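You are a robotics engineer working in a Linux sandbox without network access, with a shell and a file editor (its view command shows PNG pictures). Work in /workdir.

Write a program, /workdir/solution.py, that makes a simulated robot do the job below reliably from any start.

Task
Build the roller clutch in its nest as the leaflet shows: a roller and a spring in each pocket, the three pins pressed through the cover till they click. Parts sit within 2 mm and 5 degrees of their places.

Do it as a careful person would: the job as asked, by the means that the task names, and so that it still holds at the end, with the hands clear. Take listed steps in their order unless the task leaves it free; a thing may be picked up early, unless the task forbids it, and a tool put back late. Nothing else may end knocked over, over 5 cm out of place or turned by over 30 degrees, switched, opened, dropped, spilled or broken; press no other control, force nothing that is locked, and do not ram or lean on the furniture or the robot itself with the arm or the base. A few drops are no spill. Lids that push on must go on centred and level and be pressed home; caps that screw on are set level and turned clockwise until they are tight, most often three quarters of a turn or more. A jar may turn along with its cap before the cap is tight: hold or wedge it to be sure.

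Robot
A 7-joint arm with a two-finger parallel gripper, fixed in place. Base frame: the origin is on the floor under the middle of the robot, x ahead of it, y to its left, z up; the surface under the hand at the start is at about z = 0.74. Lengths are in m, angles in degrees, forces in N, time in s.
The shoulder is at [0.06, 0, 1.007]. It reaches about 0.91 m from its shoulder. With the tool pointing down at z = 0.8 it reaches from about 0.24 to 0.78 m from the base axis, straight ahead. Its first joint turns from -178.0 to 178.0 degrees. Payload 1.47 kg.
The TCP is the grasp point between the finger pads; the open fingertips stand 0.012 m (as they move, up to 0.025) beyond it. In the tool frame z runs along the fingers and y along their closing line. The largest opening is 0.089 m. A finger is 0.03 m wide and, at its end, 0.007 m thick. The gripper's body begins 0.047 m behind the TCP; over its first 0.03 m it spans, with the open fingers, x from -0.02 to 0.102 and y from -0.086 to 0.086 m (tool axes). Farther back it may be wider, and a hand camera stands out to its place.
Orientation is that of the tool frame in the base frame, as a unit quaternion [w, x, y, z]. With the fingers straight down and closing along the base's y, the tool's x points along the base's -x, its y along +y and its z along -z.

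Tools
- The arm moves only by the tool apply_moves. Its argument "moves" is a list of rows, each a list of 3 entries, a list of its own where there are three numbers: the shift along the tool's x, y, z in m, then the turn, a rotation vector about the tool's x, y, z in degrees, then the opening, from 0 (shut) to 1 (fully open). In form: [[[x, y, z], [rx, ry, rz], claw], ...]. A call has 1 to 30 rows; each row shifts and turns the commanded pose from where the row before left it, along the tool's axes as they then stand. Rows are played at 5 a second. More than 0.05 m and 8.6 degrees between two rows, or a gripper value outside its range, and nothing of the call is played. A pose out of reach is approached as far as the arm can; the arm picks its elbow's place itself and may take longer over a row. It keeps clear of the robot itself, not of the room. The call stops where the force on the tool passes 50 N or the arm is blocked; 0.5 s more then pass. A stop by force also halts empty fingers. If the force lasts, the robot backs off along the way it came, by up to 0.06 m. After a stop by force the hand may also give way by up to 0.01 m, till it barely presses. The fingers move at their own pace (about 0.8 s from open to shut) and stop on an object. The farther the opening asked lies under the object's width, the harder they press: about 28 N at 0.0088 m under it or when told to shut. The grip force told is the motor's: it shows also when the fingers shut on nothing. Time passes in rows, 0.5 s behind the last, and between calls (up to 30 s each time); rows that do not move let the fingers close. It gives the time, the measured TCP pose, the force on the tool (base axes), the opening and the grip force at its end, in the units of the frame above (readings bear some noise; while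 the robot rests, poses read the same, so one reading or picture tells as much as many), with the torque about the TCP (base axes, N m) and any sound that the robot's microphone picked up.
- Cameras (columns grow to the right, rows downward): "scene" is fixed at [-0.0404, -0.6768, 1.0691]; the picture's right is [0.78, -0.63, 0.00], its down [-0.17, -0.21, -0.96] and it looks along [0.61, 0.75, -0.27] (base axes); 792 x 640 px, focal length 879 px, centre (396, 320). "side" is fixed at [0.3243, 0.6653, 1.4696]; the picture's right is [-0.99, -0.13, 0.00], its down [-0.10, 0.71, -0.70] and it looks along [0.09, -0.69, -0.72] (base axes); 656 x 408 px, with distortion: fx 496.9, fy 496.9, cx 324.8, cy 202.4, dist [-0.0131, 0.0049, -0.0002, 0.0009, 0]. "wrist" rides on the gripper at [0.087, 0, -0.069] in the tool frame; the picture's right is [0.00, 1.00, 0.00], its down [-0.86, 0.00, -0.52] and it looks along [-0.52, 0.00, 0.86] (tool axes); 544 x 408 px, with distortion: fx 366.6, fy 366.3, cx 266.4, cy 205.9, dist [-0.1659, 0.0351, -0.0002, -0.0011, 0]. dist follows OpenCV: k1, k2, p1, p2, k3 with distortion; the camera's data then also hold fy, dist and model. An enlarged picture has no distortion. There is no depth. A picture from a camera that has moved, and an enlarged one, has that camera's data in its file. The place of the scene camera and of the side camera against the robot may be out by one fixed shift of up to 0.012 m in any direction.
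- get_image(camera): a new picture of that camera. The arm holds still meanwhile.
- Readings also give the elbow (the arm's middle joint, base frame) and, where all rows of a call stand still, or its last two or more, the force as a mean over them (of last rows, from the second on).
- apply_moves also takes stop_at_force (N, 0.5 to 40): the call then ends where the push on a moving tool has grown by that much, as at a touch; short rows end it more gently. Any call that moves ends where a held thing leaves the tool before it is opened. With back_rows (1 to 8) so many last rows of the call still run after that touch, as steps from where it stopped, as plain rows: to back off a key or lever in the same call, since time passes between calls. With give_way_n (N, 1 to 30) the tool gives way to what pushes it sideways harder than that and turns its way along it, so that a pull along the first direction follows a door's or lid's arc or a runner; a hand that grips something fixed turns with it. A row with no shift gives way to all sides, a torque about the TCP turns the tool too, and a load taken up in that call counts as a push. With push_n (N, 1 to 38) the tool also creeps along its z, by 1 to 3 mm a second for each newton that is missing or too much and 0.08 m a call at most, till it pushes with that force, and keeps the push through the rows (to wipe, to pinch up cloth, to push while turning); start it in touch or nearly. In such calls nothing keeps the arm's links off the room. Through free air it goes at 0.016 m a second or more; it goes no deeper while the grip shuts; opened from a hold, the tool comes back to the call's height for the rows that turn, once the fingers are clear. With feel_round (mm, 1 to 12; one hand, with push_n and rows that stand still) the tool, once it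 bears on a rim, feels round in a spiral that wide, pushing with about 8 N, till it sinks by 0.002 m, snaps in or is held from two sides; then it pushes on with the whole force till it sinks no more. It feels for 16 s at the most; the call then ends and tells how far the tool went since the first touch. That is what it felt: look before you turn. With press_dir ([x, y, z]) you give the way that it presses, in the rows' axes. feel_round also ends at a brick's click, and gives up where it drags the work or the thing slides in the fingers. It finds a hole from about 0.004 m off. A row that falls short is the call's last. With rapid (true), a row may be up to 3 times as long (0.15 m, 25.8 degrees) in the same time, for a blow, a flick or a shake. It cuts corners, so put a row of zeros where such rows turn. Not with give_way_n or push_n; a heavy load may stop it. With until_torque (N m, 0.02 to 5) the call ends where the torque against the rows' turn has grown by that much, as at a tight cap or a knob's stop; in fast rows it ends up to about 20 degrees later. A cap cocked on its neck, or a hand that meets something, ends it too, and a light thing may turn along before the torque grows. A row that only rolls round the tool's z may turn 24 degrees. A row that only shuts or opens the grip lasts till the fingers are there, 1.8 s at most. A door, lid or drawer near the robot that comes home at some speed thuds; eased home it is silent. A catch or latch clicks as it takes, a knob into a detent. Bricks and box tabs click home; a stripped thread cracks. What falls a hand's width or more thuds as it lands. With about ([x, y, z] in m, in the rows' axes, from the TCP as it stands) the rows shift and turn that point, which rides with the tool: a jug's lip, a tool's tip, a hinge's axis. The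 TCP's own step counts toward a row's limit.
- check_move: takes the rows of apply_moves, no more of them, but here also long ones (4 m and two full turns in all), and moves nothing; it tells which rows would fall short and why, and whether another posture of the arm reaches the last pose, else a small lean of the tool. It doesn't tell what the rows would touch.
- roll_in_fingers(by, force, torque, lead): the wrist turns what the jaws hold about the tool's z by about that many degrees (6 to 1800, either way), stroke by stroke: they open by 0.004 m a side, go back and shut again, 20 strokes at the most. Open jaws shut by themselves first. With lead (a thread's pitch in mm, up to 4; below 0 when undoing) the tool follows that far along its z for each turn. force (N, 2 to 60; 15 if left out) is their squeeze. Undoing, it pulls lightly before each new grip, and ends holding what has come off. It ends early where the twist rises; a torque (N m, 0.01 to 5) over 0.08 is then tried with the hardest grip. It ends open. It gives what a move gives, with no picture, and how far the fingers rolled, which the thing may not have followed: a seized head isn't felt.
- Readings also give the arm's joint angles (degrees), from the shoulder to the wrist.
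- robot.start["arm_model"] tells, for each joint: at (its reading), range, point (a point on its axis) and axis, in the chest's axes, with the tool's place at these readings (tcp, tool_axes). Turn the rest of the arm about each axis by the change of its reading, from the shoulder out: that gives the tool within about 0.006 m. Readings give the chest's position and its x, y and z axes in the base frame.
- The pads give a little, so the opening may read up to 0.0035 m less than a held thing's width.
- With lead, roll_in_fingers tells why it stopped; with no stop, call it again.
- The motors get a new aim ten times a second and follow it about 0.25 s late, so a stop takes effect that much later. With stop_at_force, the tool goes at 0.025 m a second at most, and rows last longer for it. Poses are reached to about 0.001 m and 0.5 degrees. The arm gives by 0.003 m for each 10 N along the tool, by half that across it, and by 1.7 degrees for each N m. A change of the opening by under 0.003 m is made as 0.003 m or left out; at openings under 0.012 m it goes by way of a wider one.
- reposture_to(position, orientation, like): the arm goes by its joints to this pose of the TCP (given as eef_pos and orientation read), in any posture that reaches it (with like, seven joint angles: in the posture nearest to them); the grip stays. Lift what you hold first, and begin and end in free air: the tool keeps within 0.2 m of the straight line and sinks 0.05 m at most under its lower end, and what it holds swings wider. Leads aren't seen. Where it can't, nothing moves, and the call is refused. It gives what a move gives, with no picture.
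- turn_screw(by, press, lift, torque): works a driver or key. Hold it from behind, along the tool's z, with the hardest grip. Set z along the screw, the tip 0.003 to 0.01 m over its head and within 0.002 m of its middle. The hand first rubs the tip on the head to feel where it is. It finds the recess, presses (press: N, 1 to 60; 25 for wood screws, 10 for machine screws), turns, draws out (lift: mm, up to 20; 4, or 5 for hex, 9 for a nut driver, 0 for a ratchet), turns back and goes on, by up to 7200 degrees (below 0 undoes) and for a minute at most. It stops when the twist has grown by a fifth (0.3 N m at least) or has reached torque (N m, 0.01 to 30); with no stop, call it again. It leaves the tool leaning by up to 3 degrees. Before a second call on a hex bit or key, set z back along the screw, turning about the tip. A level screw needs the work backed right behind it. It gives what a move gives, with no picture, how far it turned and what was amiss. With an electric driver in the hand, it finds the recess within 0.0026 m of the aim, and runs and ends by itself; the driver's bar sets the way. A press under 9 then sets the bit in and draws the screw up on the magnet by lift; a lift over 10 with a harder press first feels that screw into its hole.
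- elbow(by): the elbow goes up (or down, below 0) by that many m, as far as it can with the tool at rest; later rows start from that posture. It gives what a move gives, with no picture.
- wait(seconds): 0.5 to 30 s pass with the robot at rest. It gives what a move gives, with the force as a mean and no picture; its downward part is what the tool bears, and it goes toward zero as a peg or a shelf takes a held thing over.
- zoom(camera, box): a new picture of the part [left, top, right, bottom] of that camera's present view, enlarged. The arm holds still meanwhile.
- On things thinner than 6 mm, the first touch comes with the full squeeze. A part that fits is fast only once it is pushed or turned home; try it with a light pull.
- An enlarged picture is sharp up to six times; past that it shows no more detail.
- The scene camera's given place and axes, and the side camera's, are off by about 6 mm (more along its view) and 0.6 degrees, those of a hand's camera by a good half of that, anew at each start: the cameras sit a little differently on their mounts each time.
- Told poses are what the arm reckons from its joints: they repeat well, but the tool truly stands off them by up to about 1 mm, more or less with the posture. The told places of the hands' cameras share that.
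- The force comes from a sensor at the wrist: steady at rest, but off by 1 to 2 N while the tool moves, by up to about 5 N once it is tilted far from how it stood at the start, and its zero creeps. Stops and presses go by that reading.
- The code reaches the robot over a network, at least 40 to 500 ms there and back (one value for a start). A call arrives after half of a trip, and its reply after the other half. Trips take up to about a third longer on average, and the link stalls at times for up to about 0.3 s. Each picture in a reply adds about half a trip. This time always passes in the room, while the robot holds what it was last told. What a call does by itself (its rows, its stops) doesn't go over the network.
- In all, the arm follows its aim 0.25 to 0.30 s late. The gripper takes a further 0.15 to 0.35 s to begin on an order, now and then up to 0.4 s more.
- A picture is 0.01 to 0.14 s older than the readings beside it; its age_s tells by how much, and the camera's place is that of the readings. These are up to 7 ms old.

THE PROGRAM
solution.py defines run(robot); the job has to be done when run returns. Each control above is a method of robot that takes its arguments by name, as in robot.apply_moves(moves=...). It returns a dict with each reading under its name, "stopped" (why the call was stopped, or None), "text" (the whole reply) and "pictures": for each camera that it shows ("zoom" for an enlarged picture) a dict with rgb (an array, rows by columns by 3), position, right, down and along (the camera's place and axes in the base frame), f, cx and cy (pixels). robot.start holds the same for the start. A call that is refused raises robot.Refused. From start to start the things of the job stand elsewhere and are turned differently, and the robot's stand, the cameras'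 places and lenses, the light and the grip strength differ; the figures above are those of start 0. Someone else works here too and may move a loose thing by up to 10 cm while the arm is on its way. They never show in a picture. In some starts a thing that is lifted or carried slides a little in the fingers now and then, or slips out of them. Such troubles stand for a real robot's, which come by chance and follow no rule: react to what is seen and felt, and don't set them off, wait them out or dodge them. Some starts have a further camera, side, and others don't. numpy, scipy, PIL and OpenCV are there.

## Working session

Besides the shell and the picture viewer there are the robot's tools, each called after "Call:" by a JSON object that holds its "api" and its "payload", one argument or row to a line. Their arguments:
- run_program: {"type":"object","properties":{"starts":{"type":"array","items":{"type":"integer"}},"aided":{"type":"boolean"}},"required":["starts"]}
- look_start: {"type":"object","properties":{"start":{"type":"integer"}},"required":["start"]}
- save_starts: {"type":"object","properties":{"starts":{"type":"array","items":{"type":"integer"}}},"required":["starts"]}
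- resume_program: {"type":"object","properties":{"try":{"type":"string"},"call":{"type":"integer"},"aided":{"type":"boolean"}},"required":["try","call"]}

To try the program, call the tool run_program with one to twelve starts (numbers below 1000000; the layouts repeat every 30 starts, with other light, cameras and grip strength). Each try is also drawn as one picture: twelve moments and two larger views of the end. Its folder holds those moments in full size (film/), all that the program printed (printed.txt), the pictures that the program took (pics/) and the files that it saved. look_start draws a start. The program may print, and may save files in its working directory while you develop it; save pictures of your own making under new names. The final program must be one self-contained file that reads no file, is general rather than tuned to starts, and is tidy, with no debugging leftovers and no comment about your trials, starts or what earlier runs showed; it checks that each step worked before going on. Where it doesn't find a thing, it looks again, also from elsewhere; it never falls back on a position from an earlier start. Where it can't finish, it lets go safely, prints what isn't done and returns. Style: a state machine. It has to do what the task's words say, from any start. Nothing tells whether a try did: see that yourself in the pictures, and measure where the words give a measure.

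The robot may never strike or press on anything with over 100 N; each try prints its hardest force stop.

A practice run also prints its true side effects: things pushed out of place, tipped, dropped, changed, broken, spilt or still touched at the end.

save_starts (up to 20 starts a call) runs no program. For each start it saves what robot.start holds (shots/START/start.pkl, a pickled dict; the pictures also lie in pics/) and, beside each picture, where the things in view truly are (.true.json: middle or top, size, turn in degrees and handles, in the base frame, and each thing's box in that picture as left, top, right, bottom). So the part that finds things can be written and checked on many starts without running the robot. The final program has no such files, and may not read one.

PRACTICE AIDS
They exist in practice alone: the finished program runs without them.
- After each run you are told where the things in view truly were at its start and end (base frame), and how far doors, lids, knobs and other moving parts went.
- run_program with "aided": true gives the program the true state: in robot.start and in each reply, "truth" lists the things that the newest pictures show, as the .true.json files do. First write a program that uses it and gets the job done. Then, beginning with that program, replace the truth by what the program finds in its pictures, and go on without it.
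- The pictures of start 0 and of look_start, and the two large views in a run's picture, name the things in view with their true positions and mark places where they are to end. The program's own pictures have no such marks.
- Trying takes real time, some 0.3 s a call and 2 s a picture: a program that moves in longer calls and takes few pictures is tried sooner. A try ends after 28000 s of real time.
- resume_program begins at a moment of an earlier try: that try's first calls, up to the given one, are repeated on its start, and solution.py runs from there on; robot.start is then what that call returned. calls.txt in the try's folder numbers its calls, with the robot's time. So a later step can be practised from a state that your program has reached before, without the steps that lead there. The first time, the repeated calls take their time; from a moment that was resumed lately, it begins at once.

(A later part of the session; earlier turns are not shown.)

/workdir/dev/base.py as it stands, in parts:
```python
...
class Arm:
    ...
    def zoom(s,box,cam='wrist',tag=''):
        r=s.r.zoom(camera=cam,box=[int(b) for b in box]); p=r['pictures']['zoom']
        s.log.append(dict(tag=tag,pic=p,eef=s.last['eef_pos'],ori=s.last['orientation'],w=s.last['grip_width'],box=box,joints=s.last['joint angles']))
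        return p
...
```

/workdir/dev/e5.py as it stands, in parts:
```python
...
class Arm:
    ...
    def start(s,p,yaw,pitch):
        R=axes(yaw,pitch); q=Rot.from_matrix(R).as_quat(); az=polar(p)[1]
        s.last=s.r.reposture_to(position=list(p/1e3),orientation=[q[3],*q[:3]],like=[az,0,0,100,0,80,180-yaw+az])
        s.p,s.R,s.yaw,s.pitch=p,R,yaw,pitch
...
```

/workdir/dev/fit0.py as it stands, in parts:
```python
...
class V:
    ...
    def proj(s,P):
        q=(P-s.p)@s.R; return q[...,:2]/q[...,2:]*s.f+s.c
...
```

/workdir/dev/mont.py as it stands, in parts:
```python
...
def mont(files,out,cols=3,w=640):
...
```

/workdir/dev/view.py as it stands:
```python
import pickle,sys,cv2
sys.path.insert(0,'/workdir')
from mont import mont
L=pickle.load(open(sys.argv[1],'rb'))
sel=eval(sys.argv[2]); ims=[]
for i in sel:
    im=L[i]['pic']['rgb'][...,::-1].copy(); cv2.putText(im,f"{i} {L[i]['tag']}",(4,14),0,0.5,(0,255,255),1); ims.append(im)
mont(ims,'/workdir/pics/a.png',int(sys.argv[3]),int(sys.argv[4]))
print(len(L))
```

```bash
cd /workdir && cat dev/t2.py dev/t3.py mont.py; ls runs/008_start1 runs/008_start1/pics | head -80; cat runs/008_start1/pics/*zoom.json | head -40
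```

```text
from fit0 import *
L=pickle.load(open('runs/005_start0/log.pkl','rb'))
Vs=[V(l['pic']) for l in L[:10]]
def model(g):
    R,t0,t1,ra,rb,rc,tb,lip,pr,pa,hr=g
    S=[circ(R,0,120)]
    pk=cat([seg((rc,t0,0),(25,t0,0),10),seg((rc,t0,0),(rb,tb,0),8),seg((rb,tb,0),(ra,t1,0),8),seg((ra,t1,0),(lip,t1,0),10),seg((lip,t1,0),(lip,9.5,0),5)])
    for k in range(6): S.append((pk[0]@Rz(60*k).T,pk[1]@Rz(60*k).T))
    for k in range(3):
        a=np.radians(pa+120*k); S.append(circ(hr,0,24,(pr*np.cos(a),pr*np.sin(a))))
    return cat(S)
g=np.array([50,-7.2,16.5,37.5,38.7,37.9,4,25,42.5,-22,3.9])
H=np.array([567.,17.5,785.,90])
xs=np.zeros((10,6))
def world(g,H):
    P,T=model(g); M=Rz(H[3]); return P@M.T+H[:3],T@M.T
# coarse shift per view
P,T=world(g,H)
for i,v in enumerate(Vs):
    gm=np.sqrt(sum(cv2.Sobel(v.im,-1,a,1-a)**2 for a in (0,1)).sum(2)); gm=cv2.GaussianBlur(np.minimum(gm,80),(0,0),1)
    best=max(((cv2.remap(gm,*v.moved(np.array([a,b,c,0,0,0])).proj(P).astype('f4').T[:,None],1).sum(),a,b,c) for a in np.arange(-5,5,.4) for b in np.arange(-5,5,.4) for c in (-3,0,3)))
    xs[i,:3]=best[1:]
print(xs)
for it,rng in enumerate((4,3,2.5,2,1.5,1.5,1.5)):
    P,T=world(g,H); M=[v.moved(x).match(P,T,rng) for v,x in zip(Vs,xs)]
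    def res(z):
        gg=np.r_[50,z[:10]]; P,_=world(gg,H); x=z[10:].reshape(10,6)
        return np.concatenate([((v.moved(xi).proj(P)-m[0])*m[1]).sum(1)*m[2] for v,xi,m in zip(Vs,x,M)]+[z[10:]*0.05])
    r=least_squares(res,np.r_[g[1:],xs.ravel()],loss='cauchy',f_scale=0.4,max_nfev=8)
    g=np.r_[50,r.x[:10]]; xs=r.x[10:].reshape(10,6); print(g,np.median(abs(r.fun)))
print(xs)
pickle.dump((g,H,xs),open('dev/h.pkl','wb'))
for z in (0,):
    acc=0
    for v,x in zip(Vs,xs):
        for k in range(6):
            im=v.moved(x).rect(Rz(H[3]+60*k),H[:3]+Rz(H[3]+60*k)@[33,0,0],z,22,0.05).astype('f4')
            acc=acc+np.minimum(np.sqrt(sum(cv2.Sobel(im,-1,a,1-a)**2 for a in (0,1)).sum(2)),25)
    a0=acc
acc=0
for v,x in zip(Vs,xs):
    for k in range(6):
        im=v.moved(x).rect(Rz(H[3]+60*k),H[:3]+Rz(H[3]+60*k)@[33,0,0],-1,22,0.05).astype('f4')
        acc=acc+np.minimum(np.sqrt(sum(cv2.Sobel(im,-1,a,1-a)**2 for a in (0,1)).sum(2)),25)
out=[]
for a in (a0,acc):
    a=cv2.cvtColor((a/a.max()*255).astype('u1'),cv2.COLOR_GRAY2BGR)
    for r in range(15,55,5):
        u=int((r-11)/0.05); cv2.line(a,(u,0),(u,880),(0,90,0),1); cv2.putText(a,str(r),(u,12),0,.5,(0,255,0))
    for t in range(-20,21,5):
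        u=int((22-t)/0.05); cv2.line(a,(0,u),(880,u),(0,90,0),1); cv2.putText(a,str(t),(0,u),0,.5,(0,255,0))
    out.append(a)
cv2.imwrite('pics/a.png',np.hstack(out))
from fit0 import *
L=pickle.load(open('runs/005_start0/log.pkl','rb'))
Vs=[V(l['pic']) for l in L[:10]]
g,H,xs=pickle.load(open('dev/h.pkl','rb'))
# housing pose in each camera
P0=np.array([[50,0,0],[0,50,0],[-50,0,0],[0,-50,0.]])
Q=[(P0@Rz(H[3]).T+H[:3]-v.moved(x).p)@v.moved(x).R for v,x in zip(Vs,xs)]
def res(z,idx,fs):
    s=z[12] if fs else 1
    W=s*P0@Rot.from_euler('xyz',[z[10],z[11],z[9]],degrees=True).as_matrix().T+z[6:9]
    return np.concatenate([((s*Q[i])@Vs[i].moved(z[:6]).R.T+Vs[i].moved(z[:6]).p-W).ravel() for i in idx]+[z[:3]/3*0.3,z[3:6]/0.3*0.3])
for idx,fs in ((range(10),1),(range(10),0),(range(6),0),([0,2,4],0),([6,7,8,9,1],0)):
    r=least_squares(res,np.r_[np.zeros(6),H,0,0,1],args=(idx,fs)); print(r.x,r.fun.std())
    if fs: print(r.fun[:-6].reshape(-1,4,3).mean(1))
    if len(idx)==10 and not fs: X=r.x[:6]; HH=r.x[6:10]
pickle.dump((X,HH),open('dev/x.pkl','wb'))
# radial profiles of the round parts from the top views, by height sweep across three views
def sweep(ids,c,zs,rs,name):
    vs=[V(L[i]['pic']).moved(X) for i in ids]
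    a=np.arange(90)*2*np.pi/90
    def prof(v,c,z,rs):
        P=np.stack([c[0]+rs[:,None]*np.cos(a),c[1]+rs[:,None]*np.sin(a),z+0*rs[:,None]*a],-1)
        u=v.proj(P).astype('f4'); im=cv2.remap(v.im,u[...,0],u[...,1],1,borderMode=cv2.BORDER_REPLICATE)
        return np.minimum(np.linalg.norm(np.gradient(im,axis=0),axis=2),3).mean(1)
    return vs,prof
from scipy.optimize import minimize
out=[]
for name,ids,c,z0,r0,rmax,zmax in (('roller',(10,11,12),(433,10),759,5,8,28),('ring',(19,20,21),(715,169),748,23,27,12),('race',(22,23,24),(394,75),774,19.5,27,38),('cover',(25,26,27),(355,-223),757,24.5,53,20),('pin',(28,29,30),(502,-225),765,5,8,28),('housing',(0,1,2,3,4,5,9),HH[:2],785,50,53,48)):
    vs,prof=sweep(ids,c,0,0,name); img=0
    for v in vs:
        if name=='housing': cc=min(((np.linalg.norm(v.p-u.moved(X).p),i) for i,u in enumerate(Vs)))[1]; v=Vs[cc].moved(xs[cc]); c2=H[:2]
        else:
            rr=np.arange(r0*.6,r0*1.25,0.08)
            f=lambda q:-(prof(v,q,z0,rr)**3).sum()
            c2=min(((f(np.array(c)+[a,b]),c[0]+a,c[1]+b) for a in np.arange(-3,3,.25) for b in np.arange(-3,3,.25)))[1:]
            c2=minimize(f,c2,method='Nelder-Mead',options=dict(initial_simplex=np.array(c2)+[[0,0],[.1,0],[0,.1]])).x; print(name,c2)
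        rs=np.arange(0,rmax,0.05); zs=np.arange(738,740+zmax,0.05)
        img=img+np.array([prof(v,c2,z,rs) for z in zs[::-1]])
    a=cv2.cvtColor((img/img.max()*255).astype('u1'),cv2.COLOR_GRAY2BGR)
    from scipy.ndimage import maximum_filter
    pk=np.argwhere((img==maximum_filter(img,(25,9)))&(img>0.35*img.max()))
    print(name,[(round(float(rs[j]),2),round(float(zs[::-1][i]-740),2),round(float(img[i,j]/len(vs)),2)) for i,j in pk])
import sys,cv2,numpy as np
def mont(files,out,cols=3,w=640):
    ims=[]
    for f in files:
        im=cv2.imread(f) if isinstance(f,str) else f
        s=w/im.shape[1]
        im=cv2.resize(im,(w,int(im.shape[0]*s)),interpolation=cv2.INTER_AREA if s<1 else cv2.INTER_CUBIC)
        if isinstance(f,str): cv2.putText(im,f.split('/')[-1][:-4],(4,14),0,0.45,(0,255,255),1)
        ims.append(im)
    h=max(i.shape[0] for i in ims)
    ims=[np.pad(i,((0,h-i.shape[0]),(0,0),(0,0))) for i in ims]
    while len(ims)%cols: ims.append(np.zeros_like(ims[0]))
    cv2.imwrite(out,np.vstack([np.hstack(ims[i:i+cols]) for i in range(0,len(ims),cols)]))
if __name__=='__main__':
    mont(sys.argv[4:],sys.argv[1],int(sys.argv[2]),int(sys.argv[3]))
runs/008_start1:
calls.txt
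film
film.png
pics
printed.txt
solution.py

runs/008_start1/pics:
000_scene.json
000_scene.png
000_side.json
000_side.png
000_wrist.json
000_wrist.png
004_zoom.json
004_zoom.png
005_zoom.json
005_zoom.png
006_zoom.json
006_zoom.png
007_zoom.json
007_zoom.png
009_zoom.json
009_zoom.png
010_zoom.json
010_zoom.png
011_zoom.json
011_zoom.png
012_zoom.json
012_zoom.png
015_zoom.json
015_zoom.png
016_zoom.json
016_zoom.png
017_zoom.json
017_zoom.png
018_zoom.json
018_zoom.png
020_zoom.json
020_zoom.png
021_zoom.json
021_zoom.png
022_zoom.json
022_zoom.png
023_zoom.json
023_zoom.png
026_zoom.json
026_zoom.png
027_zoom.json
027_zoom.png
028_zoom.json
028_zoom.png
029_zoom.json
029_zoom.png
031_zoom.json
031_zoom.png
032_zoom.json
032_zoom.png
033_zoom.json
033_zoom.png
034_zoom.json
034_zoom.png
037_zoom.json
037_zoom.png
038_zoom.json
038_zoom.png
039_zoom.json
039_zoom.png
040_zoom.json
040_zoom.png
{"position": [0.3333, -0.3042, 1.0799], "right": [-0.7459, -0.6661, -0.0008], "down": [-0.6661, 0.7459, -0.0008], "along": [0.001, -0.0001, -1.0], "f": 592.6, "cx": 502.0, "cy": 387.8, "age_s": 0.141}{"position": [0.3333, -0.3042, 1.0799], "right": [-0.7459, -0.6661, -0.0007], "down": [-0.6661, 0.7459, -0.0008], "along": [0.001, -0.0001, -1.0], "f": 593.7, "cx": 502.2, "cy": 28.1, "age_s": 0.126}{"position": [0.3333, -0.3042, 1.0799], "right": [-0.7459, -0.6661, -0.0007], "down": [-0.6661, 0.7459, -0.0008], "along": [0.001, -0.0001, -1.0], "f": 583.7, "cx": 20.6, "cy": 387.7, "age_s": 0.12}{"position": [0.3333, -0.3042, 1.08], "right": [-0.7459, -0.6661, -0.0007], "down": [-0.6661, 0.7459, -0.0008], "along": [0.001, -0.0001, -1.0], "f": 584.5, "cx": 20.5, "cy": 28.3, "age_s": 0.124}{"position": [0.4695, 0.0003, 1.0796], "right": [0.0016, -1.0, -0.0001], "down": [-1.0, -0.0016, 0.0007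], "along": [-0.0007, 0.0001, -1.0], "f": 592.6, "cx": 502.0, "cy": 387.8, "age_s": 0.136}{"position": [0.4695, 0.0002, 1.0796], "right": [0.0015, -1.0, -0.0002], "down": [-1.0, -0.0015, 0.0005], "along": [-0.0005, 0.0002, -1.0], "f": 593.7, "cx": 502.2, "cy": 28.1, "age_s": 0.11}{"position": [0.4695, 0.0001, 1.0797], "right": [0.0014, -1.0, -0.0001], "down": [-1.0, -0.0014, 0.0004], "along": [-0.0004, 0.0001, -1.0], "f": 583.7, "cx": 20.6, "cy": 387.7, "age_s": 0.114}{"position": [0.4695, 0.0001, 1.0797], "right": [0.0014, -1.0, 0.0001], "down": [-1.0, -0.0014, 0.0004], "along": [-0.0004, -0.0001, -1.0], "f": 584.5, "cx": 20.5, "cy": 28.3, "age_s": 0.142}{"position": [0.3333, 0.3045, 1.0796], "right": [0.7406, -0.672, 0.0001], "down": [-0.672, -0.7406, -0.0014], "along": [0.001, 0.001, -1.0], "f": 592.6, "cx": 502.0, "cy": 387.8, "age_s": 0.13}{"position": [0.3334, 0.3044, 1.0796], "right": [0.7404, -0.6722, 0.0], "down": [-0.6722, -0.7404, -0.0015], "along": [0.001, 0.0012, -1.0], "f": 593.7, "cx": 502.2, "cy": 28.1, "age_s": 0.124}{"position": [0.3334, 0.3044, 1.0797], "right": [0.7403, -0.6723, 0.0001], "down": [-0.6723, -0.7403, -0.0016], "along": [0.0012, 0.0011, -1.0], "f": 583.7, "cx": 20.6, "cy": 387.7, "age_s": 0.128}{"position": [0.3334, 0.3044, 1.0797], "right": [0.7403, -0.6723, 0.0002], "down": [-0.6723, -0.7403, -0.0016], "along": [0.0012, 0.001, -1.0], "f": 584.5, "cx": 20.5, "cy": 28.3, "age_s": 0.113}{"position": [0.5954, 0.434, 1.0799], "right": [0.6306, -0.7761, 0.002], "down": [-0.7761, -0.6306, 0.0016], "along": [-0.0, -0.0026, -1.0], "f": 592.6, "cx": 502.0, "cy": 387.8, "age_s": 0.124}{"position": [0.5954, 0.4339, 1.0798], "right": [0.6304, -0.7763, 0.0018], "down": [-0.7763, -0.6304, 0.0014], "along": [-0.0, -0.0024, -1.0], "f": 593.7, "cx": 502.2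, "cy": 28.1, "age_s": 0.118}{"position": [0.5954, 0.4339, 1.0798], "right": [0.6304, -0.7763, 0.0018], "down": [-0.7763, -0.6304, 0.0015], "along": [-0.0001, -0.0024, -1.0], "f": 583.7, "cx": 20.6, "cy": 387.7, "age_s": 0.136}{"position": [0.5954, 0.4339, 1.0798], "right": [0.6304, -0.7763, 0.0018], "down": [-0.7763, -0.6304, 0.0016], "along": [-0.0001, -0.0024, -1.0], "f": 584.5, "cx": 20.5, "cy": 28.3, "age_s": 0.13}{"position": [0.7343, 0.1431, 1.0795], "right": [0.2079, -0.9781, -0.0016], "down": [-0.9781, -0.2079, 0.0036], "along": [-0.0039, 0.0009, -1.0], "f": 592.6, "cx": 502.0, "cy": 387.8, "age_s": 0.141}{"position": [0.7343, 0.1433, 1.0794], "right": [0.2081, -0.9781, -0.0014], "down": [-0.9781, -0.2081, 0.0036], "along": [-0.0039, 0.0007, -1.0], "f": 593.7, "cx": 502.2, "cy": 28.1, "age_s": 0.123}{"position": [0.7343, 0.1433, 1.0794], "right": [0.2082, -0.978, -0.0015], "down": [-0.978, -0.2082, 0.0037], "along": [-0.0039, 0.0007, -1.0], "f": 583.7, "cx": 20.6, "cy": 387.7, "age_s": 0.127}{"position": [0.7343, 0.1434, 1.0795], "right": [0.2082, -0.978, -0.0015], "down": [-0.978, -0.2082, 0.0036], "along": [-0.0039, 0.0008, -1.0], "f": 584.5, "cx": 20.5, "cy": 28.3, "age_s": 0.111}{"position": [0.7263, -0.1791, 1.0795], "right": [-0.2595, -0.9657, -0.0012], "down": [-0.9657, 0.2595, 0.0062], "along": [-0.0056, 0.0028, -1.0], "f": 592.6, "cx": 502.0, "cy": 387.8, "age_s": 0.14}{"position": [0.7263, -0.179, 1.0795], "right": [-0.2594, -0.9657, -0.0011], "down": [-0.9657, 0.2594, 0.0062], "along": [-0.0056, 0.0027, -1.0], "f": 593.7, "cx": 502.2, "cy": 28.1, "age_s": 0.134}{"position": [0.7263, -0.179, 1.0795], "right": [-0.2594, -0.9657, -0.0012], "down": [-0.9657, 0.2594, 0.0062], "along": [-0.0056, 0.0028, -1.0], "f": 583.7, "cx": 20.6, "cy": 387.7, "age_s": 0.118}{"position":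 [0.7263, -0.179, 1.0796], "right": [-0.2594, -0.9657, -0.0013], "down": [-0.9657, 0.2594, 0.0062], "along": [-0.0056, 0.0029, -1.0], "f": 584.5, "cx": 20.5, "cy": 28.3, "age_s": 0.132}{"position": [0.5719, -0.462, 1.0797], "right": [-0.6674, -0.7446, -0.0026], "down": [-0.7446, 0.6674, 0.0057], "along": [-0.0024, 0.0058, -1.0], "f": 592.6, "cx": 502.0, "cy": 387.8, "age_s": 0.121}{"position": [0.572, -0.4619, 1.0796], "right": [-0.6672, -0.7448, -0.0025], "down": [-0.7448, 0.6672, 0.0057], "along": [-0.0026, 0.0057, -1.0], "f": 593.7, "cx": 502.2, "cy": 28.1, "age_s": 0.138}{"position": [0.572, -0.4618, 1.0796], "right": [-0.6672, -0.7448, -0.0025], "down": [-0.7448, 0.6671, 0.0057], "along": [-0.0025, 0.0057, -1.0], "f": 583.7, "cx": 20.6, "cy": 387.7, "age_s": 0.142}{"position": [0.5721, -0.4618, 1.0796], "right": [-0.6671, -0.7449, -0.0026], "down": [-0.7449, 0.6671, 0.0057], "along": [-0.0024, 0.0057, -1.0], "f": 584.5, "cx": 20.5, "cy": 28.3, "age_s": 0.127}
```

```bash
cd /workdir && cat > dev/lib.py <<'E'
import json,glob,cv2,numpy as np,pickle
def load(f):
    w=json.load(open(f[:-4]+'.json')); w['rgb']=cv2.imread(f)[...,::-1].copy(); return w
def truth(s):
    t={}
    for f in glob.glob(f'/workdir/shots/{s%30}/pics/*.true.json'):
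        d=json.load(open(f))
        return d
E
cat > dev/m1.py <<'E'
import sys; sys.path.insert(0,'dev')
from fit0 import *; from lib import *
fs=sorted(glob.glob(sys.argv[1]+'/pics/*zoom.png'))
res=0.8
X,Y=np.meshgrid(np.arange(700,-700,-res),np.arange(930,200,-res)); P=np.stack([Y,X,0*X+750],-1)
out=np.zeros(P.shape,'u1'); best=np.full(X.shape,1e9)
for f in fs:
    v=V(load(f)); u=v.proj(P).astype('f4'); h,w=v.im.shape[:2]
    d=np.linalg.norm(P[...,:2]-v.p[:2],axis=2); ok=(u>0).all(2)&(u[...,0]<w-1)&(u[...,1]<h-1)&(d<best)
    im=cv2.remap(v.w['rgb'][...,::-1],u[...,0],u[...,1],1); out[ok]=im[ok]; best[ok]=d[ok]
cv2.imwrite('pics/a.png',out)
E
rm -f pics/a.png; python3 dev/m1.py runs/008_start1; ls shots/1/pics; cat shots/1/pics/000_side.true.json | head -c 1200
```

```text
000_scene.json
000_scene.png
000_scene.true.json
000_side.json
000_side.png
000_side.true.json
000_wrist.json
000_wrist.png
000_wrist.true.json
{"time_s": 0.0, "things": [{"name": "clutch roller", "centre": [0.406, 0.254, 0.749], "size": [0.012, 0.012, 0.019], "yaw": 108.0, "tilt": 0, "foot_top_z": [0.74, 0.759], "box": [317, 275, 324, 287]}, {"name": "accordion spring", "centre": [0.475, 0.301, 0.749], "size": [0.011, 0.009, 0.019], "yaw": -85.0, "tilt": 0, "foot_top_z": [0.74, 0.759], "box": [269, 280, 277, 292]}, {"name": "clutch roller", "centre": [0.7, 0.258, 0.746], "size": [0.012, 0.012, 0.019], "yaw": 41.0, "tilt": 90, "foot_top_z": [0.739, 0.753], "box": [185, 230, 191, 240]}, {"name": "accordion spring", "centre": [0.438, 0.454, 0.749], "size": [0.011, 0.009, 0.019], "yaw": 30.0, "tilt": 0, "foot_top_z": [0.74, 0.759], "box": [238, 357, 246, 370]}, {"name": "clutch roller", "centre": [0.616, 0.015, 0.749], "size": [0.012, 0.012, 0.019], "yaw": 126.0, "tilt": 0, "foot_top_z": [0.74, 0.759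], "box": [282, 179, 286, 187]}, {"name": "accordion spring", "centre": [0.776, 0.285, 0.749], "size": [0.011, 0.009, 0.019], "yaw": 45.0, "tilt": 0, "foot_top_z": [0.74, 0.759], "box": [145, 226, 153, 236]}, {"name": "clutch roller", "centre": [0.446, 0.223, 0.749], "size": [0.012, 0.012, 0.019], "yaw": 169.0, "tilt": 0, "foot_to
```

View /workdir/pics/a.png

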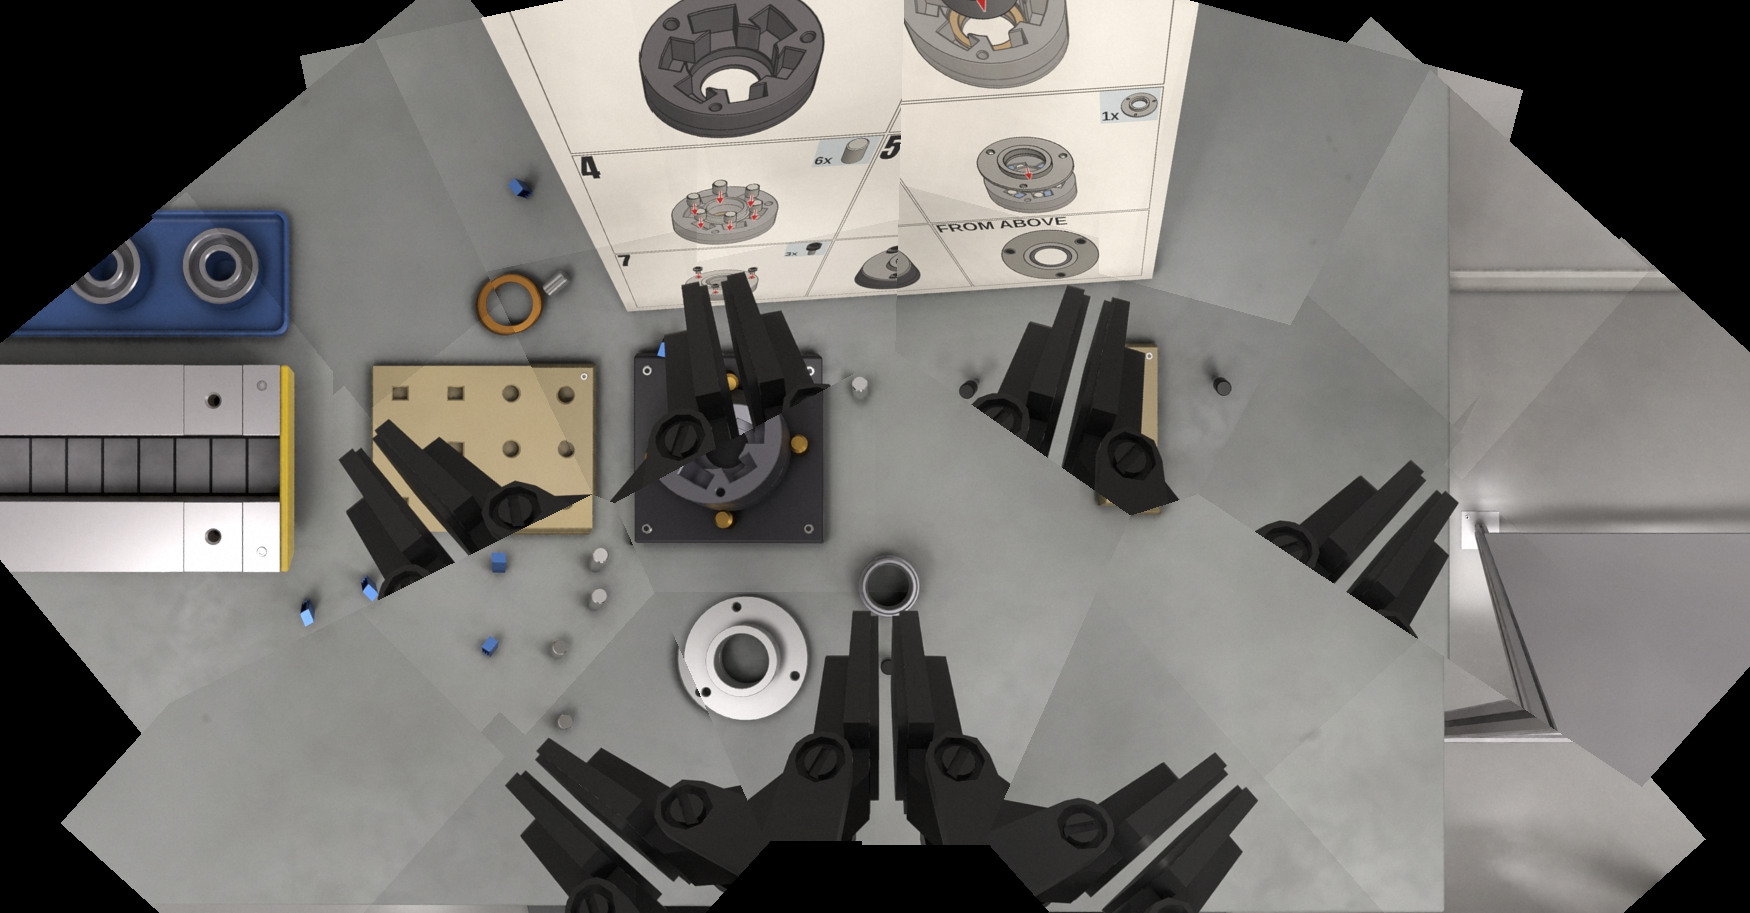

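```bash
cd /workdir && cat > dev/m1.py <<'E'
import sys; sys.path.insert(0,'dev')
from fit0 import *; from lib import *
def mosaic(run,res):
    fs=sorted(glob.glob(run+'/pics/*zoom.png'))
    X,Y=np.meshgrid(np.arange(620,-620,-res),np.arange(880,250,-res)); P=np.stack([Y,X,0*X+750],-1)
    out=np.zeros(P.shape,'u1'); best=np.full(X.shape,1e9)
    for f in fs:
        v=V(load(f)); u=v.proj(P).astype('f4'); h,w=v.im.shape[:2]
        q=(u-v.c)/v.f
        fin=(q[...,1]>0.04)&(abs(q[...,0])<0.10+0.2*q[...,1]+0.6*np.maximum(q[...,1]-.3,0))
        d=np.linalg.norm(P[...,:2]-v.p[:2],axis=2)+fin*1000; ok=(u>0).all(2)&(u[...,0]<w-1)&(u[...,1]<h-1)&(d<best)
        im=cv2.remap(v.w['rgb'][...,::-1],u[...,0],u[...,1],1); out[ok]=im[ok]; best[ok]=d[ok]
    return out
mont([mosaic(f'runs/008_start{s}',1.3) for s in (7,10,11,13)],'pics/a.png',2,954)
E
rm -f pics/a.png; python3 dev/m1.py
```

```text
(no output)
```

View /workdir/pics/a.png

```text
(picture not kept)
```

```bash
cd /workdir && rm -f pics/a.png && python3 dev/view.py runs/005_start0/log.pkl "[10,11,13,14,15,16,17,28,29]" 3 520; python3 - <<'E'
import pickle,numpy as np
s=pickle.load(open('shots/0/start.pkl','rb'))
print(s.keys())
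m=s['arm_model']
print(m)
E
```

```text
42
dict_keys(['stopped', 'text', 'clock', 'eef_pos', 'orientation', 'ft_force', 'ft_torque', 'grip_width', 'gripper_force', 'joint angles', 'elbow', 'chest position', 'chest axes', 'pictures', 'arm_model'])
{'at': [-107.69, -51.64, 73.44, 104.13, 48.78, 93.71, 141.0], 'range': [[-175.0, 175.0], [-116.0, 118.0], [-175.0, 175.0], [-3.0, 181.0], [-175.0, 175.0], [-95.0, 178.0], [-175.0, 175.0]], 'point': [[0.06, 0.0, 0.0], [0.06, 0.0, 0.0], [0.1298, 0.2189, 0.1818], [0.1749, 0.1947, 0.1936], [0.4746, 0.027, 0.2668], [0.4746, 0.027, 0.2668], [0.5336, -0.021, 0.1698]], 'axis': [[0.0, 0.0, 1.0], [0.9527, -0.3039, 0.0], [0.2383, 0.747, 0.6206], [0.4523, 0.4801, -0.7516], [0.7752, -0.6283, 0.0652], [0.6297, 0.7768, -0.0015], [-0.0006, -0.0015, -1.0]], 'slides': [False, False, False, False, False, False, False], 'tcp': [0.5335, -0.0212, 0.02], 'tool_axes': [[-1.0, 0.0006, 0.0006], [0.0006, 1.0, -0.0015], [-0.0006, -0.0015, -1.0]]}
```

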